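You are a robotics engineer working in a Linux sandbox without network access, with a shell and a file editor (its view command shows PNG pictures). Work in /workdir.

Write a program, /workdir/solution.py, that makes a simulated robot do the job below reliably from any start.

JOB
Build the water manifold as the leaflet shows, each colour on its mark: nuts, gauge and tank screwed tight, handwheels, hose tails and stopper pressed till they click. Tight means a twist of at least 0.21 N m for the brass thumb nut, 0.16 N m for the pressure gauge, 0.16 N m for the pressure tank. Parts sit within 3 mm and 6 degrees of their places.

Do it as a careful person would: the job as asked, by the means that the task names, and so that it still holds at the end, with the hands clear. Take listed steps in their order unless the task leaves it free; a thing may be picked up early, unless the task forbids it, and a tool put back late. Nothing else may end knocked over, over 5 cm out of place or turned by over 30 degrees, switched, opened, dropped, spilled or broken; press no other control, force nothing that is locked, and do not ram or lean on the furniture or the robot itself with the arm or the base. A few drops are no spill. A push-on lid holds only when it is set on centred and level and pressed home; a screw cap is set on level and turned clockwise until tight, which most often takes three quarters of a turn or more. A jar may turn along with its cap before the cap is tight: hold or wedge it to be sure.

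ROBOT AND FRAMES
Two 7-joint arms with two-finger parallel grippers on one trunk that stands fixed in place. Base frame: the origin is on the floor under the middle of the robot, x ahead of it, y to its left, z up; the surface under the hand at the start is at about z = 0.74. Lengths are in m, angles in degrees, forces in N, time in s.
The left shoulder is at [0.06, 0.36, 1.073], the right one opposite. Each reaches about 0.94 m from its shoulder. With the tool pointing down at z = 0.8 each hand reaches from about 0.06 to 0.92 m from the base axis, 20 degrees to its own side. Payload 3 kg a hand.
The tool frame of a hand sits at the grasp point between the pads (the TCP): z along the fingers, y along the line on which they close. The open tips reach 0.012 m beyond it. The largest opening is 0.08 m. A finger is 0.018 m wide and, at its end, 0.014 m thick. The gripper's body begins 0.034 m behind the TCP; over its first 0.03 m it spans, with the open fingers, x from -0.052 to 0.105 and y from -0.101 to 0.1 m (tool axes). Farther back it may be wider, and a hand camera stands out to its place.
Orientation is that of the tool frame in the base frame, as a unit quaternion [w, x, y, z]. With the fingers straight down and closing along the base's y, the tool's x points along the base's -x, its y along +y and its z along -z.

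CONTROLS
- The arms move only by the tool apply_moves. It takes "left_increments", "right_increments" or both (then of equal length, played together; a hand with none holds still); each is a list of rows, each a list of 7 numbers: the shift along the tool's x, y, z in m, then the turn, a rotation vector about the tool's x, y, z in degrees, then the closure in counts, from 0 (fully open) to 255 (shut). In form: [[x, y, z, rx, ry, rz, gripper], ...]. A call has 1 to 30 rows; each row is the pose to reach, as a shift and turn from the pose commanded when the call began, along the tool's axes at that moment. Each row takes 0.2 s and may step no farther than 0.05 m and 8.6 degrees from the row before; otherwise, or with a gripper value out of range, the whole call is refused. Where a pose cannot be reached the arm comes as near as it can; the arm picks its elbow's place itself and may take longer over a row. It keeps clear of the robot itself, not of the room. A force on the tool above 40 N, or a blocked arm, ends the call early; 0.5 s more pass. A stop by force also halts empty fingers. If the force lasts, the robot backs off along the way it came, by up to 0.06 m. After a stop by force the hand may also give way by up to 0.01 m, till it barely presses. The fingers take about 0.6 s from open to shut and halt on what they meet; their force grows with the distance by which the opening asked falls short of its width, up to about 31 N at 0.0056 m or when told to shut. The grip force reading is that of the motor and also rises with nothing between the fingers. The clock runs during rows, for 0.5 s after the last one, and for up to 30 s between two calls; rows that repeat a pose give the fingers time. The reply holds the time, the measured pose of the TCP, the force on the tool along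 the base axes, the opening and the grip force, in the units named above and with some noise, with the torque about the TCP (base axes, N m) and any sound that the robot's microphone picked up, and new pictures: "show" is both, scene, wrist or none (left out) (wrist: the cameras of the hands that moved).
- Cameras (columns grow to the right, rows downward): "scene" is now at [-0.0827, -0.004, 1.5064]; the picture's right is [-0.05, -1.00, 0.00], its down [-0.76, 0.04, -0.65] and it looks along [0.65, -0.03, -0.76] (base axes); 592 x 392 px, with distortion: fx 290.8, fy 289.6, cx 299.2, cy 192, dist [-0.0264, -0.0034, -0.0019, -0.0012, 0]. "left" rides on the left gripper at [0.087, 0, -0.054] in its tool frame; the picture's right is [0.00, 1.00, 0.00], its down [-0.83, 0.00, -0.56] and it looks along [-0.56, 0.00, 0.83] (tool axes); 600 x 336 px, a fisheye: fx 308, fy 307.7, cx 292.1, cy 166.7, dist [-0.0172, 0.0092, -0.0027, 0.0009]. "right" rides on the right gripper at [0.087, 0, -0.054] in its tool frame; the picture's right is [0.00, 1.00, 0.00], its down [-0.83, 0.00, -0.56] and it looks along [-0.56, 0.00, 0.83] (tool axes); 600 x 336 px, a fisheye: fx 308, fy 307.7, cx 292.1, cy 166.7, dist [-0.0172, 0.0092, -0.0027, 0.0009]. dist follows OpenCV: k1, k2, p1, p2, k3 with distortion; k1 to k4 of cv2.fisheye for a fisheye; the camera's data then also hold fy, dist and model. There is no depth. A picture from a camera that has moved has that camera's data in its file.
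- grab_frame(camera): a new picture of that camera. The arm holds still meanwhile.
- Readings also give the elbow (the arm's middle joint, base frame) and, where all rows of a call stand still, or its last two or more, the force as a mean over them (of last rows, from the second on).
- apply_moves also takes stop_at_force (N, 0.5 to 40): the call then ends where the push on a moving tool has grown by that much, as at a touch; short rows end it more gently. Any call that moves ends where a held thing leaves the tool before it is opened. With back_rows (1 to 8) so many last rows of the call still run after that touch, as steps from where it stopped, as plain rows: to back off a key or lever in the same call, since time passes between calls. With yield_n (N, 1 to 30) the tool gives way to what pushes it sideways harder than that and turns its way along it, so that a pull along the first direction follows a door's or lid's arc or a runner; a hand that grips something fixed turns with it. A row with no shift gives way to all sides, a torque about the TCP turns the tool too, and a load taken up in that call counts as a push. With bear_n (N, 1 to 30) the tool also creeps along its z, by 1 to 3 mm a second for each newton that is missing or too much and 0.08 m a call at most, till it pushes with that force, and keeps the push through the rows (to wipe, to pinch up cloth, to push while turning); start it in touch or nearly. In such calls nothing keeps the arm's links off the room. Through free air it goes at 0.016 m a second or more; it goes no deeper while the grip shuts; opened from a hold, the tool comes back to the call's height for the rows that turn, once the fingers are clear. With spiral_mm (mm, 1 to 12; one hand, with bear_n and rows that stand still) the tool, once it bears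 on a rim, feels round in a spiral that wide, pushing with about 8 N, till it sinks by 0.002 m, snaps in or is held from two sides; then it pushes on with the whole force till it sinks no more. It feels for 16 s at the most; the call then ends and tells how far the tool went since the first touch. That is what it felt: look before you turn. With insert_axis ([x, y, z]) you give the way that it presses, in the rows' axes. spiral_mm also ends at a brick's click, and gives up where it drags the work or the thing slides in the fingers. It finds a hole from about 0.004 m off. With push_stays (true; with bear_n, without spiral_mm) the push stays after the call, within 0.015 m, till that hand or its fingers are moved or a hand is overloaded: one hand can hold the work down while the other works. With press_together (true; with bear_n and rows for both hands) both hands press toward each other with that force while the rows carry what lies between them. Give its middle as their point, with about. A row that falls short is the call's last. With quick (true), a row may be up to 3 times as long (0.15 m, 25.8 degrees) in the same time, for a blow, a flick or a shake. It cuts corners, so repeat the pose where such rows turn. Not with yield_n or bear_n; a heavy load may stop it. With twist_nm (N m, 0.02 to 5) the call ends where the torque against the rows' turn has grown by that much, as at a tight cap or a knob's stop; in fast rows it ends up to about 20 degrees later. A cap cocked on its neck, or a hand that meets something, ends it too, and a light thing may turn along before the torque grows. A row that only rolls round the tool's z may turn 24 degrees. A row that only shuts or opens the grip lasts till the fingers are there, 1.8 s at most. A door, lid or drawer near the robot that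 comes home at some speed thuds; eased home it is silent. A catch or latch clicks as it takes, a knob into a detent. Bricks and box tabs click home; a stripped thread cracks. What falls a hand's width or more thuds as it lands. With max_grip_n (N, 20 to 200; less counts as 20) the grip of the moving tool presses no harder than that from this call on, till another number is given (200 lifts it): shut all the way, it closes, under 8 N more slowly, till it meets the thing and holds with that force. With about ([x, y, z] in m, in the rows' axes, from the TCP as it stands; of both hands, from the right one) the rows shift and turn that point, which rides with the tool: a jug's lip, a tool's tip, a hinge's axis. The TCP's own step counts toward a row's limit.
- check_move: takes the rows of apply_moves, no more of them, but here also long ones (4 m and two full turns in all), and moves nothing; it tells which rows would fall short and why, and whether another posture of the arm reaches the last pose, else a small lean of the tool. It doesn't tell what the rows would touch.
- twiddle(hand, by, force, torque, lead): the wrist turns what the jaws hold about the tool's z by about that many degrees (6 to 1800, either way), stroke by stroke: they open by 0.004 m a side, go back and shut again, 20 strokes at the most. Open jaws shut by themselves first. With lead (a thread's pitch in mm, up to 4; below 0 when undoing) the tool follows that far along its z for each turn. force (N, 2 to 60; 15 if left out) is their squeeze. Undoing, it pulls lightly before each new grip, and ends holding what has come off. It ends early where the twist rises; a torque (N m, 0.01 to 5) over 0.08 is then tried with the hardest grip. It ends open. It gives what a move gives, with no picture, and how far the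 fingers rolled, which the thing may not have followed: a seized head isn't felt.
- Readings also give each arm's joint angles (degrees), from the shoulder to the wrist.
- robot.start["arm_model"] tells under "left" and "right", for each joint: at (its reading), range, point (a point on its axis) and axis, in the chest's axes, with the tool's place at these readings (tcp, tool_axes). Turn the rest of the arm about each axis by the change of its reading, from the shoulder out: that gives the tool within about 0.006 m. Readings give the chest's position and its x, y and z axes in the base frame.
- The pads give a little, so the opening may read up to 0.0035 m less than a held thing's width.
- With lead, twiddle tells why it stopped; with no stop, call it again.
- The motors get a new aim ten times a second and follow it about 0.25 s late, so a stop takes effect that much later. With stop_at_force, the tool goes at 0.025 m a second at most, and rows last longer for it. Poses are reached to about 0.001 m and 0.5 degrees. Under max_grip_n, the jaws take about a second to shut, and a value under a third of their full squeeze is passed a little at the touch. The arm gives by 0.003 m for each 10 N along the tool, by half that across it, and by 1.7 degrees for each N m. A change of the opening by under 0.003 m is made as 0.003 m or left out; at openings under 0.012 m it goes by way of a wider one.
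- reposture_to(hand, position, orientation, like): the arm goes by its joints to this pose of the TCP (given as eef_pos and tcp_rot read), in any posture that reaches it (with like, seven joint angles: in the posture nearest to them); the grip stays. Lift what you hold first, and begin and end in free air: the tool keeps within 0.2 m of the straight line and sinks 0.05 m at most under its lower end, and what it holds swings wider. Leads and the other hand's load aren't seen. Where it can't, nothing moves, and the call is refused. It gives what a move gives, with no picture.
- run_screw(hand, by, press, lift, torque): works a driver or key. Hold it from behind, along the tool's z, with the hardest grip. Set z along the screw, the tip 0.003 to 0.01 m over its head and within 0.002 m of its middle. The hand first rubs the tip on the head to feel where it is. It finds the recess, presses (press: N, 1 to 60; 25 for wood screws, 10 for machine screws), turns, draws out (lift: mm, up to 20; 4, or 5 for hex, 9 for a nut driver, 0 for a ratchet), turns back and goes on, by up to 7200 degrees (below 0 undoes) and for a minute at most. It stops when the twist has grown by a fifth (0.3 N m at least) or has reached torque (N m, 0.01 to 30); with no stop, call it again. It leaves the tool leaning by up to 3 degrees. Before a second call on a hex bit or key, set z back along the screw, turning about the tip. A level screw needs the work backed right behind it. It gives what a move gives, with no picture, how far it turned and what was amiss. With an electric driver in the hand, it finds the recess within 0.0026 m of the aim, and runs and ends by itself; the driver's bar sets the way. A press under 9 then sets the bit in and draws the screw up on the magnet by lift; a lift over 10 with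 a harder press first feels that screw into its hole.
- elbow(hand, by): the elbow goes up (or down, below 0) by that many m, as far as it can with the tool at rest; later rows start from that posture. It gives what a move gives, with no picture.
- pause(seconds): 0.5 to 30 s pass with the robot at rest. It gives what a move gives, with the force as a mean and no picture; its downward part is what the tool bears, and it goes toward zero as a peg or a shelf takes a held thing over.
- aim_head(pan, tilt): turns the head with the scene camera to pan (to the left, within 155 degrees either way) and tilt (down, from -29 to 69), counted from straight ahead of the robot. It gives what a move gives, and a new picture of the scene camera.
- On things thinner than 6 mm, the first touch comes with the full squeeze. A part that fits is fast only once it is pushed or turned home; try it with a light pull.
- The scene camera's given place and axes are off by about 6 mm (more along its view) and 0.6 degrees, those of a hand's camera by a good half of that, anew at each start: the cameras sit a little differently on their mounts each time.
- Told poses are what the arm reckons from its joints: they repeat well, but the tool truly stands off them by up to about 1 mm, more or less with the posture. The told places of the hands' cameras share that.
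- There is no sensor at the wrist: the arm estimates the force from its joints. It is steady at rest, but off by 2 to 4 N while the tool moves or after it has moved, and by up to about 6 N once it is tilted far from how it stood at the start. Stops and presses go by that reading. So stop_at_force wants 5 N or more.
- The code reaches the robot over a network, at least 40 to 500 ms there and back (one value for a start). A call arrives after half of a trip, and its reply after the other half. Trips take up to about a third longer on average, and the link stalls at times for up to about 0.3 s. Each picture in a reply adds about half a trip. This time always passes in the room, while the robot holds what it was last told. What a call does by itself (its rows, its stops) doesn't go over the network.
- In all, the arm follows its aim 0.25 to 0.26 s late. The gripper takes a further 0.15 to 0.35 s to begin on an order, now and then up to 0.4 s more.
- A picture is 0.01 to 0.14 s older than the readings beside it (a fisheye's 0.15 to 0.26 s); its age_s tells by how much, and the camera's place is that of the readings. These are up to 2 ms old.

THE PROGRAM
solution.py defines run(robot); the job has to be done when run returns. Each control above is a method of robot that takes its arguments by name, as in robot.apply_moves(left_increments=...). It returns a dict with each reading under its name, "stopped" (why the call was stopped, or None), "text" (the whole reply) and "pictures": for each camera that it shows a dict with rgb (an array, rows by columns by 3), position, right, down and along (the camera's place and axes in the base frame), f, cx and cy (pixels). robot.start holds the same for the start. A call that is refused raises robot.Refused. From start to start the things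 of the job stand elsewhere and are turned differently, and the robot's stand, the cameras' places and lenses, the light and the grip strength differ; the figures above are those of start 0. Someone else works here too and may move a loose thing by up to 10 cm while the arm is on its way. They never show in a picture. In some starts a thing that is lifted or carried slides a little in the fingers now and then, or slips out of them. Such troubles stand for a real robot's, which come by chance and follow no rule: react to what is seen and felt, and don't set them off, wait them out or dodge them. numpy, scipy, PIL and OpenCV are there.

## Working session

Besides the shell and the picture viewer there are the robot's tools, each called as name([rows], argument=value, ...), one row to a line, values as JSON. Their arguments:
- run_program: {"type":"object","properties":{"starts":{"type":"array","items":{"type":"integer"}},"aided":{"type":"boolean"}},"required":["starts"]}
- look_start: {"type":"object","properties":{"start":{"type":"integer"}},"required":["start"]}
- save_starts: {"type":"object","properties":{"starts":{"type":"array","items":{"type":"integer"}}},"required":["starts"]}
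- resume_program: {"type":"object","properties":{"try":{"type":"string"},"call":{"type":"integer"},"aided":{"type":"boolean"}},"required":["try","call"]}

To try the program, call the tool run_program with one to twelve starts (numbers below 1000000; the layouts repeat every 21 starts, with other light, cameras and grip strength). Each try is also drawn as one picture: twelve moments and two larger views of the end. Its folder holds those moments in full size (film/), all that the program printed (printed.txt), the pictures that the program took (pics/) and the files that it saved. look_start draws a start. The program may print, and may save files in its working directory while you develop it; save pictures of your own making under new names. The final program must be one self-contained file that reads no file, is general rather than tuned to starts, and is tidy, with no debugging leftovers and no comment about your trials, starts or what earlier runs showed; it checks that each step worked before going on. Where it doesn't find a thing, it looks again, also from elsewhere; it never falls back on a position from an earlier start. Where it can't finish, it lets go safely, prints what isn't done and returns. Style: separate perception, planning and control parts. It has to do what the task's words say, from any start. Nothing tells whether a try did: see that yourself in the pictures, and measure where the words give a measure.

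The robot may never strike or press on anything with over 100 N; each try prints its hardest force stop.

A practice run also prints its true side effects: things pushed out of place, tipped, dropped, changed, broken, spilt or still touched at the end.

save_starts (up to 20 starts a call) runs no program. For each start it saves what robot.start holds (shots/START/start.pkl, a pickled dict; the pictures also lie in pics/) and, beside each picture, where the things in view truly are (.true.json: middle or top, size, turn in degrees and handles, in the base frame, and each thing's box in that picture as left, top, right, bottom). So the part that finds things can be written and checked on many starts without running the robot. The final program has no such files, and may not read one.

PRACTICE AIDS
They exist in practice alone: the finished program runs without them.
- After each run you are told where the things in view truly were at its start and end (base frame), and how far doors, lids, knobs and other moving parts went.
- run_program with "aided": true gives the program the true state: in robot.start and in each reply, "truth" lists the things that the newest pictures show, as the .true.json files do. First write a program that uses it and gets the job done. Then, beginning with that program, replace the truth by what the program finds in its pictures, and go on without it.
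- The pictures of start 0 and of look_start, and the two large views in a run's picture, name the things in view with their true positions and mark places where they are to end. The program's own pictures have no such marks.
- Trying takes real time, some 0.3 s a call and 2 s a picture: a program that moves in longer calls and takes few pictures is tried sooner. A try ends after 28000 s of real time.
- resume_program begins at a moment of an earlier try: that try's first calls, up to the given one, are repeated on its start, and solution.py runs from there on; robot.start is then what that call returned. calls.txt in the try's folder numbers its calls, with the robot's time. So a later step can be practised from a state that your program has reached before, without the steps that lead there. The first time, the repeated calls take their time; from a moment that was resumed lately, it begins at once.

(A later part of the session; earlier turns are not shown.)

```bash
cd /workdir; cat dev/src/40_scene.py
```

```text
# ======================================================================================
# Perception: the cameras' errors, the furniture and the parts
# ======================================================================================

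BOARD_TOP = BENCH_HEIGHT + BOARD_HEIGHT
BLOCK_TOP = BOARD_TOP + BLOCK_HEIGHT
MOST_DENIALS = 6           # after so many, what looks like a part from afar is taken for something else


class Calibration:
    """How far one arm's camera, joints and fingers truly stand off their told places, and how it shows white."""

    SPRINGS = np.r_[springs([4 * MM] * 3 + [0.5] * 3), 1 / np.radians([0.1] * 7)]

    def __init__(self, chain):
        self.chain, self.errors, self.fingers, self.white = chain, np.zeros(13), Pose(), USUAL_WHITE

    @property
    def mount(self):
        return Pose(self.errors[:3], spun(self.errors[3:6]))

    def deflection(self, joints):
        return self.chain.deflection(joints, self.errors[6:])

    def slopes(self, view, centre):
        """The camera's shift and turn about `centre` for each of the errors."""
        _, _, axes, points = self.chain.forward(view.joints[None])
        axes, points = np.vstack([view.pose.R.T, axes[0]]), np.vstack([[view.pose.p] * 3, points[0]])
        return np.block([[view.pose.R.T, np.zeros((3, 3))], [np.cross(axes, centre - points), axes]]).T

    def learn_white(self, views, block):
        strip = block.apply([[x * MM, 4 * MM, 0] for x in range(-140, 141, 10)])
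        shades = [sample(view.shades, view.project(strip[None]))[0][view.shows(strip)] for view in views]
        self.white = np.median(np.vstack(shades), 0)

    def learn_fingers(self, views):
        """Fits the dark pads of the open hand to what stays the same in all its views."""
        view, light = views[0], np.sqrt(np.median([view.rgb for view in views], 0).mean(2)).astype(np.float32)
        edges = PAD_EDGES + view.gap / 2 * LEFT
        edges = view.tool.apply(np.vstack([edges, edges[:, ::-1] * [1, -1, 1]]))
        points = np.linspace(edges[:, 0], edges[:, 1], 6)
        tangents, shift = np.tile(unit(edges[:, 1] - edges[:, 0]), (len(points), 1)), np.zeros(3)
        for reach in (9, 5, 3):
            scan = Scan(view, np.vstack(points) + shift, tangents, reach)
            _, offsets, peaked = scan.peaks(-scan.fall(sample(light, scan.lines), 2))
            shift += Borders(scan.slopes, offsets, peaked).step(0.2 * reach, np.eye(3) / (2 * MM), shift)
        self.fingers = self.fingers.shifted(shift @ view.tool.R * [1, 0, 1])   # along y the fingers have play
        say("fingers", view.side, self.fingers.p / MM)  #DBG


def calibrate(calibrations, views, block):
    """Fits the errors of both arms and the block's pose to the block's marks in the views."""
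    start, moved = Body(MARKS, block), np.zeros(6 + 2 * 13)
    stiffness = np.diag(np.r_[springs((0.05, 0.05, 0.3 * MM, 0.01, 0.01, 30)), np.tile(Calibration.SPRINGS, 2)])
    marks = start
    for reach in (10, 7, 4, 2, 2):
        many = []
        for view in views:
            borders = find_borders(view, marks, reach)
            own = -borders.slopes @ calibrations[view.side].slopes(view, marks.centre)
            slopes = np.hstack([borders.slopes, *(own * (side == view.side) for side in SIDES)])
            many.append(replace(borders, slopes=slopes))
        borders = Borders.joined(many)
        step = borders.step(0.4 * reach, stiffness, moved)
        moved += step
        marks = Body(MARKS, block.turned(spun(moved[3:6]), start.centre).shifted(moved[:3]))
        for side, errors in zip(SIDES, moved[6:].reshape(2, 13)):
            calibrations[side].errors = errors.copy()
            if reach == 7:
                calibrations[side].learn_white([view for view in views if view.side == side], marks.pose)
        for view in views:
            view.calibrate(calibrations[view.side])
    return borders.judge(marks, step)


def rectangle(x, y):
    return np.array(list(itertools.product(x, y, [0]))) * MM


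def find_block(views):
    """The block's rough pose by the pattern of its marks, or None."""
    top = rectangle((-150, 150), (-55, 52))
    marks = [solid for solid in MARKS.solids if solid.colour in (RED, BLUE)]
    pattern = [(RED, -0.15, top), (BLUE, -0.15, top), (GREY, 0.15, top),
               *((solid.colour, 1, solid.corners) for solid in marks), *((GREY, 0, solid.corners) for solid in marks)]
    plan = FloorPlan(views, BLOCK_TOP, (0.55, 0), (0.35, 0.5), cell=4 * MM)
    pose, _ = plan.match(pattern, range(0, 360, 6))
    pose, score = plan.match(pattern, heading(pose.x) + np.arange(-4, 5))
    say("block", round(score, 2))  #DBG
    return pose if score > 0.25 else None


def find_board(views, block):
    """The board's pose by its rim, or None."""
    pattern = [(BENCH, 1, rectangle((-445, 445), (-185, 190))), (BENCH, -1, rectangle((-420, 420), (-165, 165))),
               (BENCH, 0, rectangle((-395, 395), (-145, 140)))]
    plan = FloorPlan(views, BOARD_TOP, block.p, (0.4, 0.65), cell=4 * MM)
    pose, score = plan.match(pattern, np.arange(-120, -60, 2))
    say("board", round(score, 2))  #DBG
    if score <= 0.15:
        return None
    return fit_pose(Body(BOARD, pose), views, (8, 5, 3), FLAT, others=[Body(BLOCK, block)]).body.pose


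def find_leaflet(views, board):
    """The leaflet's pose by its lower edge, or None."""
    pattern = [(GREY, -1, rectangle((-240, 240), (-20, 20))), (GREY, 1, rectangle((-210, 210), (0, 20)))]
    plan = FloorPlan(views, BENCH_HEIGHT + 4 * MM, board.apply([0, 0.27, 0]), (0.15, 0.45), cell=4 * MM)
    pose, score = plan.match(pattern, np.arange(-115, -65, 2))
    sheet = Body(LEAFLET, pose @ Pose(R=turn(AHEAD, LEAFLET_SLOPE)))
    say("leaflet", round(score, 2))  #DBG
    return fit_pose(sheet, views, (10, 6, 3), FLAT).body.pose if score > 0.3 else None


class Scene:
    """What is known of the workplace: the furniture, the loose parts and the slots that are filled or were tried."""

    ZONE = ((-0.56, 0.56), (-0.23, 0.42))

    def __init__(self, block, board, leaflet, filled, tried=(), hands=(), unconfirmed=()):
        self.block, self.board, self.leaflet = block, board, leaflet
        self.filled, self.tried, self.loose, self.hands = filled, tried, [], hands
        self.unconfirmed = unconfirmed

    def installed(self, slot):
        return Body(slot.kind.installed, slot.pose(self.block, slot.kind.seated))

    def bodies(self, *without):
        """Everything that stands on the bench, without the given loose parts and slots."""
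        back_sheet = self.leaflet.turned(turn(UP, 180), self.leaflet.apply(2 * LEAFLET.middle))
        return [Body(BLOCK, self.block), Body(HOLDERS, self.board),
                Body(LEAFLET, self.leaflet), Body(LEAFLET, back_sheet),
                *(self.installed(slot) for slot in self.filled if slot not in without),
                *(body for body in self.loose if body not in without)]

    def floor(self, points):
        """The height of bench, board or block under each point."""
        def over(pose, solid):
            local = pose.local(points)[..., :2]
            return ((local > solid.bounds[0][:2]) & (local < solid.bounds[1][:2])).all(-1)
        levels = [over(self.block, BLOCK.solids[1]), over(self.board, BOARD.solids[0])]
        return np.select(levels, [BLOCK_TOP, BOARD_TOP], BENCH_HEIGHT)

    def in_zone(self, point):
        return all(low < value < high for value, (low, high) in zip(self.board.local(point), self.ZONE))

    def denials(self, body):
        """How often a close view has failed to show such a part in this very place."""
        return sum(other.kind is body.kind and norm(other.centre - body.centre) < 3 * MM for other in self.unconfirmed)

    def missing(self):
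        """The kinds of which not every piece is accounted for."""
        known = [thing.kind for thing in self.loose + self.filled + [hand.load for hand in self.hands if hand.load]]
        return [kind for kind in [PLATE, *ROUND_PARTS] if known.count(kind) < kind.count]


def resting(kind, axes, spot, floor):
    """A body with these axes that has its middle over `spot` and its lowest point at height `floor`."""
    lowest = ((kind.skin - kind.middle) @ axes[2]).min()
    return Body(kind, Pose(np.r_[spot[:2], floor - lowest] - axes @ kind.middle, axes))


def best_views(views, point, count):
    """The views that show the point from nearest and most steeply."""
    rim = point + circle(0.025, 0, 6)
    merits = [view.shows(rim).mean() ** 2 * unit(view.pose.p - point)[2] / norm(view.pose.p - point) for view in views]
    return [views[i] for i in np.argsort(merits)[::-1][:count] if merits[i] > 0.35 * max(merits)]


def blobs_in(views, scene, known):
    """The patches of colour that no known body accounts for, the largest first."""
    found = []
    for view in views:
        nadir = np.r_[view.pose.p[:2], BOARD_TOP + 15 * MM]
        chip = Chip(view, nadir, 1.3 * norm(view.pose.p - nadir), known, cell=2.5 * MM, hiding=False)
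        found += [(area * unit(view.pose.p - point)[2] ** 2, colour, point) for area, colour, point in chip.blobs()
                  if 90 < area < 8000 and scene.in_zone(point)]
    return sorted(found, key=lambda blob: -blob[0])


def weigh(body, chips):
    """The evidence for the body in square mm, and its share of what could show of the body."""
    evidence, shown, whole = sum(chip.evidence(body) for chip in chips)
    return evidence, evidence / max(shown, 0.3 * whole, 1)


def floor_gap(body, scene):
    return np.percentile(body.skin[:, 2] - scene.floor(body.skin), 1)


def plausibility(body, scene):
    """Less than 1 for a body that floats, sinks into the floor, stands on its head or leans."""
    gap = floor_gap(body, scene)
    tolerance = 0.5 if body.kind.length < 0.02 or body.tilt < 30 else 15
    leans = min(abs(body.tilt - tilt) for tilt in body.kind.rests) > tolerance
    borne = np.interp(abs(gap) / MM, (1, 4, 13, 18), (1, 0.7, 0.7, 0.4))
    return borne * (0.75 if body.tilt > 110 else 1) * (0.8 if leans else 1)


def guesses_at(kinds, centre, floor, chips):
    """The few ways in which parts of these kinds would best explain the colours round a spot."""
    span = np.arange(-27, 28, 1.5)
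    shifts = np.array(list(itertools.product(span, span, (0, -9, 8)))) * MM
    moves = [(chip.project(centre + shifts) - chip.half)[None] for chip in chips]
    scored = []
    for kind in kinds:
        for tilt in kind.rests + kind.leans:
            for yaw in range(0, 360, 360 if tilt % 180 == 0 else 15 if kind.length > 0.02 else 45):
                body = resting(kind, turn(UP, yaw) @ turn(LEFT, tilt), centre, floor)
                sums = sum(chip.evidence_when_shifted(body, move)[0] for chip, move in zip(chips, moves))
                score = sums.max() * (1 if tilt in kind.rests else 0.85)
                scored.append((score, Body(kind, body.pose.shifted(shifts[sums.argmax()]))))
    scored.sort(key=lambda guess: -guess[0])
    guesses = []
    for score, body in scored:
        alike = [other for other in guesses if other.kind is body.kind]
        distinct = all(angle_between(body.pose.z, other.pose.z) > 35 for other in alike)
        likely = score > (0.6 if alike else 0.5) * scored[0][0] > 0
        if likely and (body.tilt < 1 or not alike or distinct and len(guesses) < 4):
            guesses.append(body)
    return guesses


def identify(kinds, spot, views, scene, known):
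    """The part of these kinds that best explains the views round a spot, or None."""
    centre = np.r_[spot[:2], scene.floor(spot) + 18 * MM]
    views = best_views(views, centre, 4)
    if not views:
        return None
    chips = [Chip(view, centre, 0.035 + max(kind.radius for kind in kinds), known) for view in views]
    fits = []
    for guess in guesses_at(kinds, centre, scene.floor(spot), chips):
        fits.append(fit_pose(guess, views, others=known))
        free = fits[-1].body
        if (gap := floor_gap(free, scene)) < -MM:
            raised = Body(free.kind, free.pose.shifted(-gap * UP))
            fits[-1] = fit_pose(raised, views, (4, 3, 2, 2), AT_HEIGHT, others=known)
        if round(guess.tilt) in guess.kind.rests:
            axes = turn(UP, heading(free.pose.z)) @ turn(LEFT, guess.tilt)
            flat = resting(guess.kind, axes, free.centre, scene.floor(free.centre))
            fits.append(fit_pose(flat, views, (4, 3, 2, 2), RESTING, others=known))
    results = []
    for fit in fits:
        evidence, share = weigh(fit.body, chips)
        results.append((evidence * (1 - fit.error) * plausibility(fit.body, scene), share, fit))
    if not results:
        return None
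    best, share, fit = max(results, key=lambda result: result[0])
    rival = max((score for score, _, other in results if other.body.kind is not fit.body.kind), default=0)
    fit.body.doubtful = rival > 0.75 * best or plausibility(fit.body, scene) < 0.6 or fit.body.tilt > 120
    fit.body.note = (share, fit.agreement, fit.error, [(r[2].body.kind.name, round(r[2].body.tilt), round(heading(r[2].body.pose.z)), round(r[0])) for r in results])  #DBG
    return fit.body if share > 0.37 and fit.agreement > 0.35 else None


def find_plate(scene, views):
    """The keeper plate, where the views show it lying loose, or None."""
    pattern = [(GREY, -0.5, rectangle((-165, 165), (-28, 28))), (GREY, 1, rectangle((-149, 149), (-16, 16)))]
    plan = FloorPlan(views, BOARD_TOP + 13 * MM, scene.board.p, (0.4, 0.6), cell=4 * MM)
    pose, score = plan.match(pattern, range(0, 180, 3))
    fit = fit_pose(Body(PLATE, pose.shifted(-5 * MM * UP)), views, leeway=UNROLLED, axes=pose.R, others=scene.bodies())
    say("plate", round(score, 2), round(fit.agreement, 2), fit.body.pose.p, fit.body.tilt)  #DBG
    return fit.body if score > 0.4 and fit.agreement > 0.4 else None


def find_parts(scene, views):
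    """Adds to the scene the missing parts that the views show; one may also have stayed in the slot that is next."""
    slot = next((slot for slot in SLOTS if slot not in scene.filled), None)
    if slot and slot.kind in scene.missing() and slot in scene.tried:
        share, proud = see_slot(slot, best_views(views, scene.installed(slot).centre, 2) or views, scene)
        if share > 0.6 and proud > -2.5 * MM:
            scene.filled.append(slot)
    if PLATE in scene.missing() and (plate := find_plate(scene, views)):
        scene.loose.append(plate)
    failed = []
    for _ in range(3):
        before = len(scene.loose)
        for _, colour, spot in blobs_in(views, scene, scene.bodies()) if scene.missing() else ():
            kinds = [kind for kind in scene.missing() if colour in kind.colours]
            explained = any(norm(body.skin[:, :2] - spot[:2]).min() < 0.02 for body in scene.loose[before:])
            if kinds and not explained and not any(colour == c and norm(spot - p) < 0.012 for c, p in failed):
                body = identify(kinds, spot, views, scene, scene.bodies())
                if body and norm((body.centre - spot)[:2]) > 0.015:
                    body = identify(kinds, body.centre, views, scene, scene.bodies())
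                if body and scene.denials(body) < MOST_DENIALS:
                    scene.loose.append(body)
                else:
                    failed.append((colour, spot))
        if len(scene.loose) == before:
            break


def share_in(view, body, others):
    """How well the view bears the body out, from -1 to 1; about 0 where it does not show the body's place."""
    if view.pose.local(body.centre)[2] < 0.03 or not view.shows(body.skin[::20]).any():
        return 0.0
    return weigh(body, [Chip(view, body.centre, 1.3 * body.kind.radius, others)])[1]


def forget_moved(scene, views):
    """Takes the loose parts out of the scene that the views no longer show in their places; returns them."""
    moved = []
    for body in scene.loose:
        clear = [view for view in views
                 if view.steepness(body.centre) < 55 and view.shows(body.skin[::20]).mean() > 0.6]
        if clear and max(share_in(view, body, scene.bodies(body)) for view in clear) < -0.1:
            moved.append(body)
    scene.loose = [body for body in scene.loose if body not in moved]
    return moved


def confirm(body, view, scene):
    """The loose part as a close view shows it, or None if it is not there."""
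    others = scene.bodies(body)
    if body.kind is not PLATE:
        body = identify([body.kind], body.centre, [view, *body.views[:3]], scene, others)
    if body is None:
        return None
    fit = fit_pose(body, [view], (4, 3, 2, 2), TOUCH_UP, others=others)
    share = share_in(view, fit.body, others)
    say("confirm", body.kind.name, "ag %.2f share %.2f" % (fit.agreement, share), "shift", (fit.body.centre - body.centre) / MM)  #DBG
    is_there = min(fit.agreement, share) > 0.25 and fit.agreement + share > 0.95
    return replace(fit.body, views=body.views) if is_there else None


def see_load(load, views, scene):
    """Where the views show a held part to be in the hand; the first view is the holder's own."""
    tool, body, others = views[0].tool, Body(load.kind, views[0].tool @ load.pose), scene.bodies()
    firm = fit_pose(body, views, (8, 5, 3, 2, 2), IN_HAND, tool.R, others)
    slid = fit_pose(body, views, (18, 12, 8, 6, 4, 3, 2, 2), SLID_IN_HAND, tool.R, others)
    if min(firm.agreement, slid.agreement) < 0.35 and max(firm.agreement, slid.agreement) < 0.6:
        starts = [Body(body.kind, body.pose.turned(turn(tool.y, angle), tool.p).shifted(-sag * UP))
                  for angle, sag in itertools.product((-24, -12, 0, 12, 24), (0, 8 * MM))]
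        likeliest = max(starts, key=lambda start: sum(share_in(view, start, []) for view in views))
        slid = closer(slid, fit_pose(likeliest, views, (12, 8, 6, 4, 3, 2, 2), SLID_IN_HAND, tool.R, others))
    if slid.error < firm.error - 0.17 and slid.agreement < 0.7:
        slid = closer(slid, fit_pose(slid.body, views, (12, 8, 6, 4, 3, 2, 2), SLID_IN_HAND, tool.R, others))
    fit = slid if slid.error < firm.error - 0.17 and slid.support > 12 else firm
    say("load", load.kind.name, "firm %.2f slid %.2f ag %.2f n %d" % (firm.error, slid.error, fit.agreement, fit.support), "was", load.pose.p / MM, load.pose.z, "is", tool.local(fit.body.pose.p) / MM, fit.body.pose.z @ tool.R)  #DBG
    return replace(load, pose=tool.inverse() @ fit.body.pose) if fit.agreement > 0.35 else load


def see_foot(load, view, scene):
    """Where a held part that stands on the block is in the hand, going by its threaded foot if that shows."""
    body, others = Body(load.kind, view.tool @ load.pose), scene.bodies()
    fit = fit_pose(body, [view], (8, 5, 3, 2, 2), STANDING, view.tool.R, others)
    pose = fit.body.pose if fit.agreement > 0.35 else body.pose
    above = Body(replace(load.kind, solids=load.kind.solids[1:]), pose)
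    foot = fit_pose(Body(FOOT, pose), [view], (6, 4, 3, 2, 2), SLIDING, others=[above, *others])
    say("foot: body ag %.2f" % fit.agreement, view.tool.local(pose.p) / MM, pose.z @ view.tool.R, "was", load.pose.p / MM, "foot %d of %d" % (foot.support, foot.shown), view.tool.local(foot.body.pose.p) / MM)  #DBG
    if foot.support > max(4, foot.shown / 2):
        pose = foot.body.pose
    return replace(load, pose=view.tool.inverse() @ pose)


def fit_marks(scene, block, views, leeway, held=()):
    """The block's marks fitted to the views, leaving out what the parts hide of them."""
    marks = Body(MARKS, block.shifted((BLOCK_TOP - block.p[2]) * UP))
    others = [*held, *(Body(slot.kind.installed, slot.pose(marks.pose, slot.kind.seated)) for slot in scene.filled)]
    fit = fit_pose(marks, views, (8, 5, 3, 2, 2), leeway, others=others)
    if fit.agreement < 0.75:
        fit = closer(fit, fit_pose(marks, views, (24, 16, 10, 6, 4, 2, 2), leeway, others=others))
    return fit


def follow_block(scene, views, held=()):
    """Brings the block's pose up to date; false if the views show that its marks are not about where they were."""
    fit = fit_marks(scene, scene.block, views, NUDGED, held)
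    say("block ag %.2f n %d" % (fit.agreement, fit.support), (fit.body.pose.p - scene.block.p) / MM, round(wrap(heading(fit.body.pose.x) - heading(scene.block.x)), 2))  #DBG
    if found := fit.support > 3 + fit.shown / 2:
        scene.block = fit.body.pose
    return found or fit.shown < 20


def see_slot(slot, views, scene):
    """How well the views bear out that the slot holds its part, from -1 to 1, and how far above its seat that is."""
    seated = scene.installed(slot)
    others = [scene.installed(other) for other in scene.filled if (other.x, other.y) != (slot.x, slot.y)]
    starts = [Body(seated.kind, seated.pose.shifted(proud * UP))
              for proud in np.arange(0, slot.kind.lodged - slot.kind.seated, 6 * MM)]
    start = max(starts, key=lambda start: sum(share_in(view, start, others) for view in views))
    fit = fit_pose(start, views, (10, 6, 4, 2, 2), IN_SLOT, others=others)
    share = np.mean([share_in(view, fit.body, others) for view in views])
    say("slot", str(slot), "ag %.2f n %d share %.2f" % (fit.agreement, fit.support, share), (fit.body.pose.p - seated.pose.p) / MM)  #DBG
    return share, fit.body.pose.p[2] - seated.pose.p[2]
```

```bash
cd /workdir; export OMP_NUM_THREADS=1; cat dev/rv.py; grep -nE "^ *(43[0-9]|44[0-5]) " runs/027_start117/calls.log | cut -c1-600; python3 dev/rv.py 027_start117 425 433 434 438 443 447
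```

```text
exec(open('/workdir/dev/lib.py').read())
exec(open('/workdir/dev/debug.py').read().replace("def say(*a):","def _say(*a):").replace("def keep(","def _keep("))
def records(run):
    R=[]
    with open(glob.glob(f'/workdir/runs/{run}*/views.pkl')[0] if '_' not in run else f'/workdir/runs/{run}/views.pkl','rb') as f:
        while True:
            try: R.append(loads(f))
            except EOFError: break
    return R
def held(r): return [Body(l.kind,r['tools'][s]@l.pose) for s,l in r.get('loads',{}).items() if l]
def full(r,view=None,scale=1,extra=()):
    v=view or r['view']; S=r['scene']
    im=draw(v,[Body(MARKS,S.block)]+[S.installed(s) for s in S.filled]+S.loose+held(r)+list(extra),215/v.white.mean(),scale)
    cv2.putText(im,'%d %s'%(r['call'],r['where']),(5,15),0,0.5,(255,255,255),1); return im
if __name__=='__main__':
    R=records(sys.argv[1]); want=[int(a) for a in sys.argv[2:]]
    if not want: print([(r['call'],r['where']) for r in R])
    else: sheet([full(r,v) for r in R if r['call'] in want for v in r.get('views',[r.get('view')])],'/workdir/v/a.png',2 if len(want)<5 else 3)
329:430 1001.2 1946 l apply_moves 2 {'max_grip_n': 200} [0.4283, 0.4279, 0.7588] spin 87.4 tilt 3.1 gap 0.0331 F [-0.3, -0.2, 0.4] T [0.14, -0.03, 0.11] q [4.5, 19.9, -7.5, 154.3, 41.0, 8.6, 44.0] elb [0.2451, 0.356, 1.3422]  []
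330:431 1002.8 1950 l apply_moves 4 {} [0.4283, 0.4273, 0.7892] spin 87.4 tilt 3.1 gap 0.0331 F [0.3, -1.1, 0.1] T [0.26, 0.01, 0.04] q [11.1, 13.5, -15.8, 157.0, 32.3, 12.5, 51.4] elb [0.212, 0.353, 1.3621]  []
331:433 1008.8 1961 l apply_moves 22 {} [0.4752, -0.084, 0.8727] spin -43.9 tilt 25.0 gap 0.0331 F [0.9, 0.3, 2.0] T [0.14, 0.21, 0.11] q [58.8, 23.3, -8.8, 130.5, 20.2, 1.7, -12.4] elb [0.1739, 0.195, 1.3309]  []
332:434 1010.7 1966 l apply_moves 3 {} [0.4726, -0.0826, 0.8614] spin -43.4 tilt 25.2 gap 0.0331 F [-0.7, -0.8, 1.3] T [0.15, -0.01, 0.23] q [53.1, 24.4, -2.8, 130.7, 22.4, -0.2, -15.0] elb [0.1861, 0.1981, 1.327]  []
333:435 1012.1 1968 l apply_moves 1 {'stop_at_force': 9} [0.4716, -0.0833, 0.8569] spin -43.4 tilt 24.6 gap 0.0331 F [-1.3, -0.5, 2.0] T [0.12, -0.05, 0.26] q [52.5, 24.9, -2.0, 130.3, 22.6, 0.2, -15.2] elb [0.189, 0.197, 1.3249]  []
334:436 1014.2 1972 l apply_moves 9 {'stop_at_force': 7} [0.4721, -0.0832, 0.8518] spin -43.4 tilt 24.6 gap 0.0331 F [-0.7, -0.3, 2.3] T [0.14, 0.0, 0.27] q [51.8, 25.7, -1.3, 130.1, 22.7, -0.4, -15.4] elb [0.1921, 0.195, 1.322] stopped in row 6 (left hand): the force on the tool changed by as much as was asked; the commanded pose now lies on the row's line, as far a []
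335:437 1016.0 1977 l apply_moves 7 {'stop_at_force': 13} [0.472, -0.0834, 0.8518] spin -43.5 tilt 24.6 gap 0.0331 F [0.5, -0.8, 1.6] T [0.15, 0.11, 0.09] q [51.8, 25.7, -1.4, 130.1, 22.5, -0.4, -15.3] elb [0.1921, 0.195, 1.322] stopped in row 5 (left hand): the force on the tool changed by as much as was asked; the commanded pose now lies on the row's line, as far a []
336:438 1017.4 1980 l apply_moves 3 {} [0.4721, -0.0833, 0.8518] spin -43.4 tilt 24.6 gap 0.0331 F [0.4, -0.6, 1.3] T [0.14, 0.11, 0.08] q [51.7, 25.7, -1.3, 130.1, 22.6, -0.4, -15.3] elb [0.1921, 0.195, 1.322]  []
337:439 1027.7 2014 l apply_moves 2 {'bear_n': 12, 'spiral_mm': 4} [0.4685, -0.0789, 0.8438] spin -43.7 tilt 25.2 gap 0.0328 F [1.2, -1.9, 1.5] T [0.39, 0.14, -0.02] q [48.4, 26.4, 2.1, 131.2, 22.4, -3.0, -16.2] elb [0.2, 0.1979, 1.3199] stopped in row 2 (left hand): it sank and bears again, or is held from two sides; the commanded pose is now the measured one ['the left tool went since the first touch: [-0.0037, 0.0044, -0.0079]']
338:440 1028.7 2017 l apply_moves 5 {'stop_at_force': 0.5} [0.4685, -0.079, 0.8438] spin -43.7 tilt 25.2 gap 0.0328 F [1.3, -1.2, 1.1] T [0.39, 0.16, -0.01] q [48.4, 26.4, 2.1, 131.2, 22.4, -3.0, -16.2] elb [0.2, 0.1981, 1.3191] stopped in row 1 (left hand): the force on the tool changed by as much as was asked; the commanded pose now lies on the row's line, as far a []
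339:441 1030.7 2022 l apply_moves 4 {} [0.4586, -0.0676, 0.8748] spin -43.7 tilt 25.2 gap 0.0476 F [0.1, -1.7, 1.2] T [0.3, 0.1, 0.19] q [50.4, 20.1, -0.1, 135.2, 22.0, -0.6, -15.4] elb [0.1791, 0.2171, 1.341]  []
340:443 1033.7 2028 l apply_moves 9 {} [0.4752, -0.0859, 0.9052] spin -59.9 tilt 0.0 gap 0.0 F [1.1, -0.7, 0.4] T [0.19, 0.13, 0.06] q [57.6, 22.8, -11.0, 113.9, 6.2, 43.8, -17.0] elb [0.1792, 0.2021, 1.3331]  []
341:445 1037.3 2034 l apply_moves 10 {} [0.4806, -0.0186, 0.9032] spin 0.0 tilt 19.9 gap 0.0 F [1.5, -1.0, 0.5] T [0.16, 0.14, 0.05] q [55.0, 24.8, -17.9, 109.6, 21.3, 64.8, 25.3] elb [0.198, 0.2079, 1.327]  []
```

View /workdir/v/a.png

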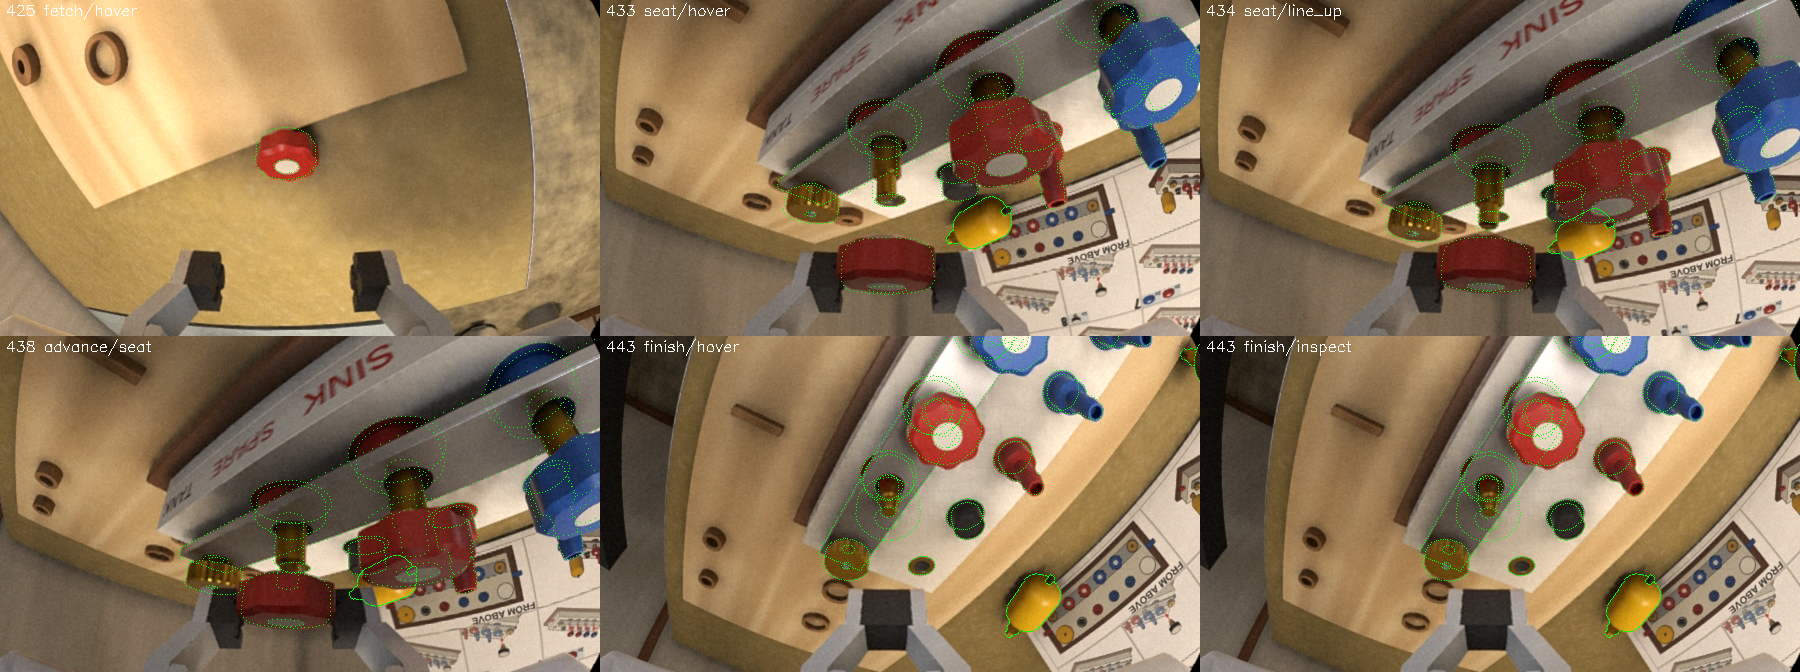

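```bash
cd /workdir; cat dev/lib.py; cat dev/src/20_shapes.py
```

```text
import glob,pickle,time,sys,os
VERBOSE=[False]
def say(*a):
    if VERBOSE[0]: print(*a)
def keep(*a,**k): pass
for f in sorted(glob.glob('/workdir/dev/src/*.py')): exec(compile(open(f).read(),f,'exec'))
sys.path.insert(0,'/workdir')
from sheet import sheet
STARTS=(0,1,3,4,5,6,7,9,10,13,15,16)
def told(r,s): return Pose(r[s+'_eef_pos'],Rotation.from_quat(r[s+'_tcp_rot'],scalar_first=True).as_matrix())
def mkview(r,s): return View(r['pictures'][s],s,np.radians(r[s+'_joint angles']),told(r,s),r[s+'_finger_gap'])
def dataset(st,run='006'):
    L=pickle.load(open(f'/workdir/runs/{run}_start{st}/log.pkl','rb'))
    return L,[mkview(r,s) for r in L[1:] for s in r.get('pictures',{})]
def draw(view,bodies,gain=1.0,scale=1,colour=(0,255,0)):
    im=cv2.resize(np.clip(view.rgb[:,:,::-1]*float(gain),0,255).astype(np.uint8),None,fx=scale,fy=scale,interpolation=cv2.INTER_CUBIC)
    for b in bodies:
        if view.pose.local(b.centre)[2]<0.02: continue
        for u,v in (view.project(outline(b,view.pose.p,spacing=0.0015)[0])+0.5)*scale-0.5:
            if 0<=u<im.shape[1]-1 and 0<=v<im.shape[0]-1: im[int(round(v)),int(round(u))]=colour
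    return im
COL=np.array([[0,0,255],[255,0,0],[0,255,255],[0,0,0],[255,255,255],[0,0,0],[80,130,190],[40,110,60],[0,0,0]],float)
def classes(odds):
    p=(odds+1)/2; p[...,GREY]=0; p[...,HOLE]=0; p[...,WOOD]*=1-p[...,BLACK]; p[...,BENCH]*=1-p[...,BLACK]
    return np.clip(p@COL*(np.abs(odds).sum(-1,keepdims=True)>0)+128*(np.abs(odds).sum(-1,keepdims=True)==0),0,255).astype(np.uint8)
def calset(st):
    L,V=dataset(st); P,x=pickle.load(open(f'/workdir/dev/cal{st}.pkl','rb'))
    for v,(p,R) in zip(V,P): v.tool=Pose(p,R)@v.told.inverse()@v.told_tool; v.pose=Pose(p,R)
    B=flat_pose(x[12:15],np.degrees(x[15])); pts=B.apply([[x*MM,0.003,0] for x in range(-140,141,10)])
    for side in SIDES:
        W=np.median(np.vstack([sample(v.rgb,v.project(pts[None]))[0][v.shows(pts)] for v in V if v.side==side and v.steepness(B.p)<50]),0)
        for v in V:
            if v.side==side: v.white=W
    return L,V,B
np.set_printoptions(precision=2,suppress=True,linewidth=200)
def chains(S):
    chest=Pose(S['chest position'],np.transpose(S['chest axes'])); return {k:Chain(S['arm_model'][k],chest) for k in SIDES}
def calset(st,run='006'):
    L,V=dataset(st,run); C={k:Calibration(c) for k,c in chains(L[0]).items()}
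    f=f'/workdir/dev/cache_{run}_{st}.pkl'
    if not os.path.exists(f):
        pose=find_block([V[0],V[9]]); B=calibrate(C,[v for v in V if norm(v.pose.p-pose.p)<0.36],pose).body.pose
        pickle.dump(({k:(c.errors,c.white) for k,c in C.items()},B.p,B.R),open(f,'wb'))
    d,p,R=pickle.load(open(f,'rb'))
    for k in SIDES: C[k].errors,C[k].white=d[k]
    for v in V: v.calibrate(C[v.side])
    return L,V,Pose(p,R),C
TN={'cartridge':'cartridge','tail':'tail','handwheel':'handwheel','stopper':'stopper','nut':'nut','plate':'plate'}
def versus(b,T):
    k=b.kind.name.split()[-1]; c=[t for t in T if k in t['name']]
    if not c: return 'c=%s tilt %.0f yaw %.0f'%(b.centre,b.tilt,heading(b.pose.z))
    t=min(c,key=lambda t:norm(b.centre-t['centre']))
    return 'd=%s tilt %.0f/%d yaw %.0f/%d'%(((b.centre-t['centre'])*1000).round(1),b.tilt,t['tilt'],heading(b.pose.z),t['yaw'])
def crop(view,bodies,centre,half=45,scale=4,gain=None):
    u,v=view.project(centre); g=gain or 210/view.white.mean()
    im=draw(view,bodies,g,scale); P=np.zeros((im.shape[0]+4*half*scale,im.shape[1]+4*half*scale,3),np.uint8); P[2*half*scale:-2*half*scale,2*half*scale:-2*half*scale]=im
    u,v=int((np.clip(u,0,599)+half)*scale),int((np.clip(v,0,335)+half)*scale); return P[v:v+2*half*scale,u:u+2*half*scale].copy()
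def ccrop(view,centre,half=45,scale=4):
    u,v=view.project(centre); im=cv2.copyMakeBorder(classes(view.odds),2*half,2*half,2*half,2*half,0); u,v=int(np.clip(u,0,599)+half),int(np.clip(v,0,335)+half)
    return cv2.resize(im[v:v+2*half,u:u+2*half],None,fx=scale,fy=scale,interpolation=cv2.INTER_NEAREST)
def scene_of(st):
    L,V,B,C=calset(st); board=find_board(V,B); lf=find_leaflet(V,board)
    return L,V,Scene(B,board,lf,[])
def load_scene(st):
    K={k.name:k for k in ROUND_PARTS+[PLATE]}; D=pickle.load(open(f'/workdir/dev/scene{st}.pkl','rb'))
    P={n:Pose(p,R) for n,p,R in D[-3:]}; S=Scene(P['block'],P['board'],P['leaflet'],[]); S.loose=[Body(K[n],Pose(p,R)) for n,p,R in D[:-3]]
    return S
def zoom(view,body,size=300,radius=None,lines=True,roll=True):
    """undistorted, axis-up enlargement with outline"""
    radius=radius or body.kind.radius*1.25; lens=Lens(view.pose.p,body.centre)
    if roll and norm(np.cross(lens.pose.z,body.pose.z))>0.2: lens.pose=Pose(lens.eye,axes_from(lens.pose.z,-body.pose.z))
    sp=np.linspace(-radius,radius,size); g=lens.pose.apply(np.stack([*np.meshgrid(sp,sp),np.full((size,size),lens.distance)],-1))
    im=cv2.remap(view.rgb,view.project(g).astype(np.float32),None,cv2.INTER_CUBIC)[:,:,::-1].astype(float); im=np.clip(255*(im/max(np.percentile(im,99),60))**0.8,0,255).astype(np.uint8).copy()
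    if lines:
        for u,v in ((lens.project(outline(body,view.pose.p,spacing=0.0015)[0])+radius)/(2*radius)*(size-1)).round().astype(int):
            if 0<=u<size-1 and 0<=v<size-1: im[v:v+2,u:u+2]=(0,255,0)
    return im


# ======================================================================================
# Shapes of the kit, the bench and the hand (tables in mm)
# ======================================================================================

RED, BLUE, BRASS, BLACK, PALE, GREY, WOOD, BENCH, HOLE = range(9)


@dataclass
class Solid:
    """A convex piece of one colour: the points that span it, and points all over its surface."""
    colour: int
    corners: np.ndarray
    skin: np.ndarray

    @cached_property
    def bounds(self):
        return self.corners.min(0), self.corners.max(0)


def circle(radius, height, count):
    angles = np.arange(count) * 2 * np.pi / count
    return np.column_stack([radius * np.cos(angles), radius * np.sin(angles), np.full(count, height)])


def lathe(colour, *profile, at=(0, 0)):
    """A turned piece from (height, radius) pairs."""
    edge = np.array([(profile[0][0], 0), *profile, (profile[-1][0], 0)], float)
    stations = np.vstack([np.linspace(a, b, int(norm(b - a) / 4) + 1, endpoint=False) for a, b in zip(edge, edge[1:])])
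    skin = np.vstack([circle(radius, height, int(1.6 * radius) + 1) for height, radius in stations])
    corners = np.vstack([circle(radius, height, 32) for height, radius in profile])
    return Solid(colour, (corners + [*at, 0]) * MM, (skin + [*at, 0]) * MM)


def cuboid(colour, *spans, spacing=5):
    grid = np.array(list(itertools.product(*(np.linspace(a, b, int((b - a) / spacing) + 2) for a, b in spans))))
    outside = ((grid == grid.min(0)) | (grid == grid.max(0))).any(1)
    return Solid(colour, np.array(list(itertools.product(*spans))) * MM, grid[outside] * MM)


@dataclass(eq=False)
class Kind:
    """One sort of part. Its z runs along its axis, from the foot that goes on or into the block."""
    name: str
    solids: list
    count: int = 1
    rests: tuple = (0,)        # the tilts at which it rests on a level top
    leans: tuple = ()          # tilts at which it may lean on something
    grips: tuple = ()          # (height of the TCP, width, angles between the hand and the axis)
    flat_ends: bool = False    # whether the fingers can take it by its ends
    touch: float = 0.0         # height of its foot over the block where it can first meet something
    lodged: float = 0.0        # height of its foot from which on it stays by itself
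    entered: float = 0.0       # height of its foot once it is on or in, before it is pressed or screwed
    seated: float = 0.0        # height of its foot in the end
    clicks: bool = False
    turns: float = 0.0
    torque: float = 0.0

    @cached_property
    def skin(self):
        return np.vstack([solid.skin for solid in self.solids])

    @cached_property
    def length(self):
        return self.skin[:, 2].max()

    @cached_property
    def middle(self):
        return (self.skin.min(0) + self.skin.max(0)) / 2

    @cached_property
    def radius(self):
        return norm(self.skin - self.middle).max()

    @cached_property
    def colours(self):
        return sorted({solid.colour for solid in self.solids})

    @property
    def is_tippy(self):
        """Whether it has to be screwed in some way before it stands firm."""
        return self.turns > 0 and self.entered < 0

    @property
    def pitch(self):
        return (self.entered - self.seated) / self.turns

    @cached_property
    def installed(self):
        """What shows of it above the block."""
        solids = [solid for solid in self.solids if solid.bounds[1][2] > 1 * MM - self.seated]
        return replace(self, solids=solids)


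@dataclass(eq=False)
class Body:
    kind: Kind
    pose: Pose
    views: tuple = ()          # the views that show it in this pose
    doubtful: bool = False     # whether they could as well show something else

    @property
    def centre(self):
        return self.pose.apply(self.kind.middle)

    @property
    def tilt(self):
        return angle_between(self.pose.z, UP)

    @cached_property
    def skin(self):
        return self.pose.apply(self.kind.skin)


ALONG, ACROSS, REVERSED = (0, 25, 45), (90, 70, 110, 130), (180, 155)


def cartridge(name, colour):
    return Kind(f"{name} cartridge", [
        lathe(BRASS, (0, 10.5), (0.8, 11.3), (24, 11.3)), lathe(colour, (24, 14.9), (31.5, 14.9)),
        lathe(BRASS, (31.5, 5.7), (51, 5.7)), lathe(BRASS, (51, 4), (60.5, 4))],
        count=2, rests=(0, 81), leans=(60, 100), grips=((45, 11.4, ALONG), (12, 22.6, ACROSS)), flat_ends=True,
        lodged=-10 * MM, entered=-24 * MM, seated=-24 * MM)


def hose_tail(name, colour, count):
    return Kind(f"{name} hose tail", [
        lathe(colour, (0, 4.5), (1.5, 5.8), (24.3, 5.8)), lathe(colour, (24.3, 10.2), (37.8, 10.2)),
        lathe(colour, (37.8, 4.7), (62, 4.7)), *(lathe(colour, (foot, 5.9), (foot + 7, 4.8)) for foot in (41, 48, 55))],
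        count=count, rests=(0, 90, 180), leans=(70, 110), flat_ends=True,
        grips=((55, 11.5, ALONG), (12, 11.6, ACROSS + REVERSED), *((height, 20.4, ACROSS) for height in (24, 29, 34))),
        lodged=-8 * MM, entered=-22.7 * MM, seated=-24 * MM, clicks=True)


def handwheel(name, colour):
    return Kind(f"{name} handwheel", [
        lathe(colour, (0, 15), (3, 16.4), (12, 16.4), (14.5, 14.9)), lathe(PALE, (14.5, 6.55), (15, 6.55))],
        count=2, rests=(0, 180), leans=(35, 90, 145),
        grips=((13, 33.4, ALONG), (7, 33.4, (135,)), (1.5, 33.4, REVERSED)),
        touch=37 * MM, lodged=33.2 * MM, entered=29.3 * MM, seated=28 * MM, clicks=True)


THREAD = lathe(BRASS, (0, 4.7), (1, 5.7), (12, 5.7))
CARTRIDGES = {RED: cartridge("red", RED), BLUE: cartridge("blue", BLUE)}
HANDWHEELS = {RED: handwheel("red", RED), BLUE: handwheel("blue", BLUE)}
STOPPER = Kind("blanking stopper", [lathe(BLACK, (0, 4.3), (2, 5.8), (24.3, 5.8)),
                                    lathe(BLACK, (24.3, 10.3), (37.7, 10.3))],
               rests=(0, 79, 180), leans=(100,), flat_ends=True,
               grips=((38, 20.6, ALONG), (11, 11.6, ACROSS + REVERSED), (31, 20.6, ACROSS)),
               lodged=-8 * MM, entered=-22.7 * MM, seated=-24 * MM, clicks=True)
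TAILS = {RED: hose_tail("red", RED, 1), BLUE: hose_tail("blue", BLUE, 2), BLACK: STOPPER}
NUT = Kind("thumb nut", [lathe(BLACK, (0, 3), (0.1, 3)), lathe(BRASS, (0.1, 7), (6.2, 7)),
                         lathe(BRASS, (6.2, 14.85), (15.3, 14.85)), lathe(BLACK, (15.3, 3), (15.4, 3))],
           count=2, rests=(0, 180), leans=(35, 90, 145),
           grips=((15, 28.6, ALONG), (9, 28.6, (135,)), (2, 28.6, REVERSED)),
           touch=30 * MM, lodged=24 * MM, entered=19.3 * MM, seated=13 * MM, turns=6.0, torque=0.21)
GAUGE = Kind("pressure gauge", [THREAD, lathe(BRASS, (12, 8.4), (31.4, 8.4)), lathe(BLACK, (31.4, 20.6), (49.5, 20.6)),
                                lathe(PALE, (49.5, 19.2), (50, 19.2))],
             rests=(0, 65, 90, 180), flat_ends=True,
             grips=((47, 41.2, ALONG), (19, 16.8, ACROSS), (15, 16.8, ACROSS + REVERSED)),
             lodged=-3.8 * MM, entered=-7.5 * MM, seated=-12 * MM, turns=3.0, torque=0.16)
TANK = Kind("pressure tank", [
    THREAD, lathe(BRASS, (12, 9), (32, 9)), lathe(BLACK, (103.4, 3.8), (111.6, 3.8)),
    lathe(BRASS, (32, 11), (36, 19), (40, 23.6), (44, 24.9), (89, 24.9), (93, 23.5), (97, 19), (101, 11), (103.4, 4))],
    rests=(0, 90), leans=(75,), grips=((85, 50.2, ALONG), (55, 50.2, ACROSS)),
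    lodged=-3.8 * MM, entered=-7.5 * MM, seated=-12 * MM, turns=3.0, torque=0.16)
FOOT = Kind("threaded foot", [THREAD])
ROUND_PARTS = [*CARTRIDGES.values(), *TAILS.values(), *HANDWHEELS.values(), NUT, GAUGE, TANK]

PORT_XS, END_X, VALVE_ROW, TAIL_ROW = (-78, -26, 26, 78), 134, -30, 30
VALVE_MARKS, TAIL_MARKS = (BLUE, BLUE, RED, RED), (BLUE, BLUE, RED, BLACK)
PLATE = Kind("keeper plate", [cuboid(GREY, (-149, 149), (-16, 16), (0, 5)),
                              *(lathe(HOLE, (5, 8), (5.1, 8), at=(x, 0)) for x in PORT_XS),
                              *(lathe(HOLE, (5, 4), (5.1, 4), at=(x, 0)) for x in (-END_X, END_X))],
             touch=37 * MM, lodged=12 * MM, entered=8 * MM, seated=8 * MM)


def mark(colour, radius, x, y):
    return lathe(colour, (0, radius), (0.1, radius), at=(x, y))


# The block's origin lies on its top, amid the coloured marks.
MARKS = Kind("marks", [*(mark(colour, 17.5, x, VALVE_ROW) for x, colour in zip(PORT_XS, VALVE_MARKS)),
                       *(mark(colour, 13, x, TAIL_ROW) for x, colour in zip(PORT_XS, TAIL_MARKS)),
                       *(mark(BRASS, 10.4, x, TAIL_ROW) for x in (-END_X, END_X))])
BLOCK = Kind("block", [
    cuboid(WOOD, (-173, 173), (-72, 68), (-50, -38)), cuboid(PALE, (-158, 158), (-60, 56), (-38, 0)),
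    cuboid(BLUE, (-184, -158), (-7, 7), (-27, -13)), cuboid(RED, (158, 184), (-7, 7), (-27, -13)), *MARKS.solids,
    *(lathe(BRASS, (0, 7), (8, 7), at=(x, VALVE_ROW)) for x in (-END_X, END_X)),
    *(lathe(GREY, (8, 3), (30, 3), at=(x, VALVE_ROW)) for x in (-END_X, END_X))])
BLOCK_HEIGHT, BOARD_HEIGHT, BENCH_HEIGHT = 50 * MM, 9 * MM, 0.74

# The board's origin lies amid its top; it carries ring holders and two cradles for the plate.
BOARD = Kind("board", [cuboid(WOOD, (-420, 420), (-165, 165), (-0.1, 0), spacing=1000)])
BOARD_RIM = Kind("rim", [*(cuboid(WOOD, (-420, 420), (y, y), (-9, 0)) for y in (-165, 165)),
                         *(cuboid(WOOD, (x, x), (-165, 165), (-9, 0)) for x in (-420, 420))])
HOLDERS = Kind("holders", [
    *(lathe(WOOD, (0, radius), (height, radius), at=(side * x, y)) for side in (-1, 1) for x, y, radius, height in (
        (250, -125, 12, 12), (325, -125, 12, 12), (250, 20, 17.5, 8), (325, 20, 17.5, 8), (270, 115, 18, 12))),
    *(cuboid(WOOD, (x - 5, x + 5), (-137, -93), (0, 10)) for x in (-104, 104))])

# The leaflet's origin lies amid its lower edge, with y up the sheet.
LEAFLET = Kind("leaflet", [cuboid(GREY, (-210, 210), (0, 300), (-1, 0))])
LEAFLET_SLOPE = 62


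@dataclass(eq=False)
class Slot:
    """The place of a part on the block."""
    kind: Kind
    x: float
    y: float

    def pose(self, block, height):
        return block @ Pose([self.x * MM, self.y * MM, height])

    def __str__(self):
        return f"{self.kind.name} at {self.x:+} mm along the block"


# The parts in the order that the leaflet gives.
SLOTS = [*(Slot(CARTRIDGES[colour], x, VALVE_ROW) for x, colour in zip(PORT_XS, VALVE_MARKS)),
         Slot(PLATE, 0, VALVE_ROW), Slot(NUT, -END_X, VALVE_ROW), Slot(NUT, END_X, VALVE_ROW),
         *(Slot(TAILS[colour], x, TAIL_ROW) for x, colour in zip(PORT_XS, TAIL_MARKS)),
         *(Slot(HANDWHEELS[colour], x, VALVE_ROW) for x, colour in zip(PORT_XS, VALVE_MARKS)),
         Slot(GAUGE, -END_X, TAIL_ROW), Slot(TANK, END_X, TAIL_ROW)]


def hand_boxes(gap):
    """The hand as boxes in the tool frame: the fingers, then palm, housing, camera, stalk and wrist."""
    h = gap / 2 / MM
    finger = [((-9, 9), (h, h + 14), (-34, 12)), ((-10, 10), (h, h + 19), (-34, -6)),
              ((-11, 11), (h, h + 26), (-34, -16))]
    mirrored = [(x, (-y[1], -y[0]), z) for x, y, z in finger]
    body = [((-18, 18), (-101, 101), (-60, -34)), ((-23, 23), (-102, 102), (-100, -60)),
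            ((-27, 27), (-70, 70), (-100, -40)), ((-53, -25), (-20, 20), (-82, -38)),
            ((70, 118), (-20, 20), (-85, -41)), ((25, 75), (-12, 12), (-100, -60)),
            ((-60, 60), (-60, 60), (-290, -100))]
    return np.array(finger + mirrored + body) * MM


FINGER_BOXES, FINGER_REACH, WIDEST_OPENING = 6, 12 * MM, 80 * MM

# The edges of a pad that the hand's camera sees, as pairs of ends; y counts from the pad's face.
PAD_EDGES = np.array([((8.13, 4, 10.14), (8.13, 8.5, 10.14)), ((8.13, 10.07, 7.1), (8.13, 10.07, -2.7)),
                      ((5.1, 8.37, -5.75), (-5.1, 8.37, -5.75)), ((-8.13, 8.5, -5.75), (-8.13, 4, -5.75))]) * MM


def box_round(points):
    return np.column_stack([points.min(0), points.max(0)])[None]


def box_corners(boxes):
    return boxes[:, [0, 1, 2], np.array(list(itertools.product((0, 1), repeat=3)))]
```

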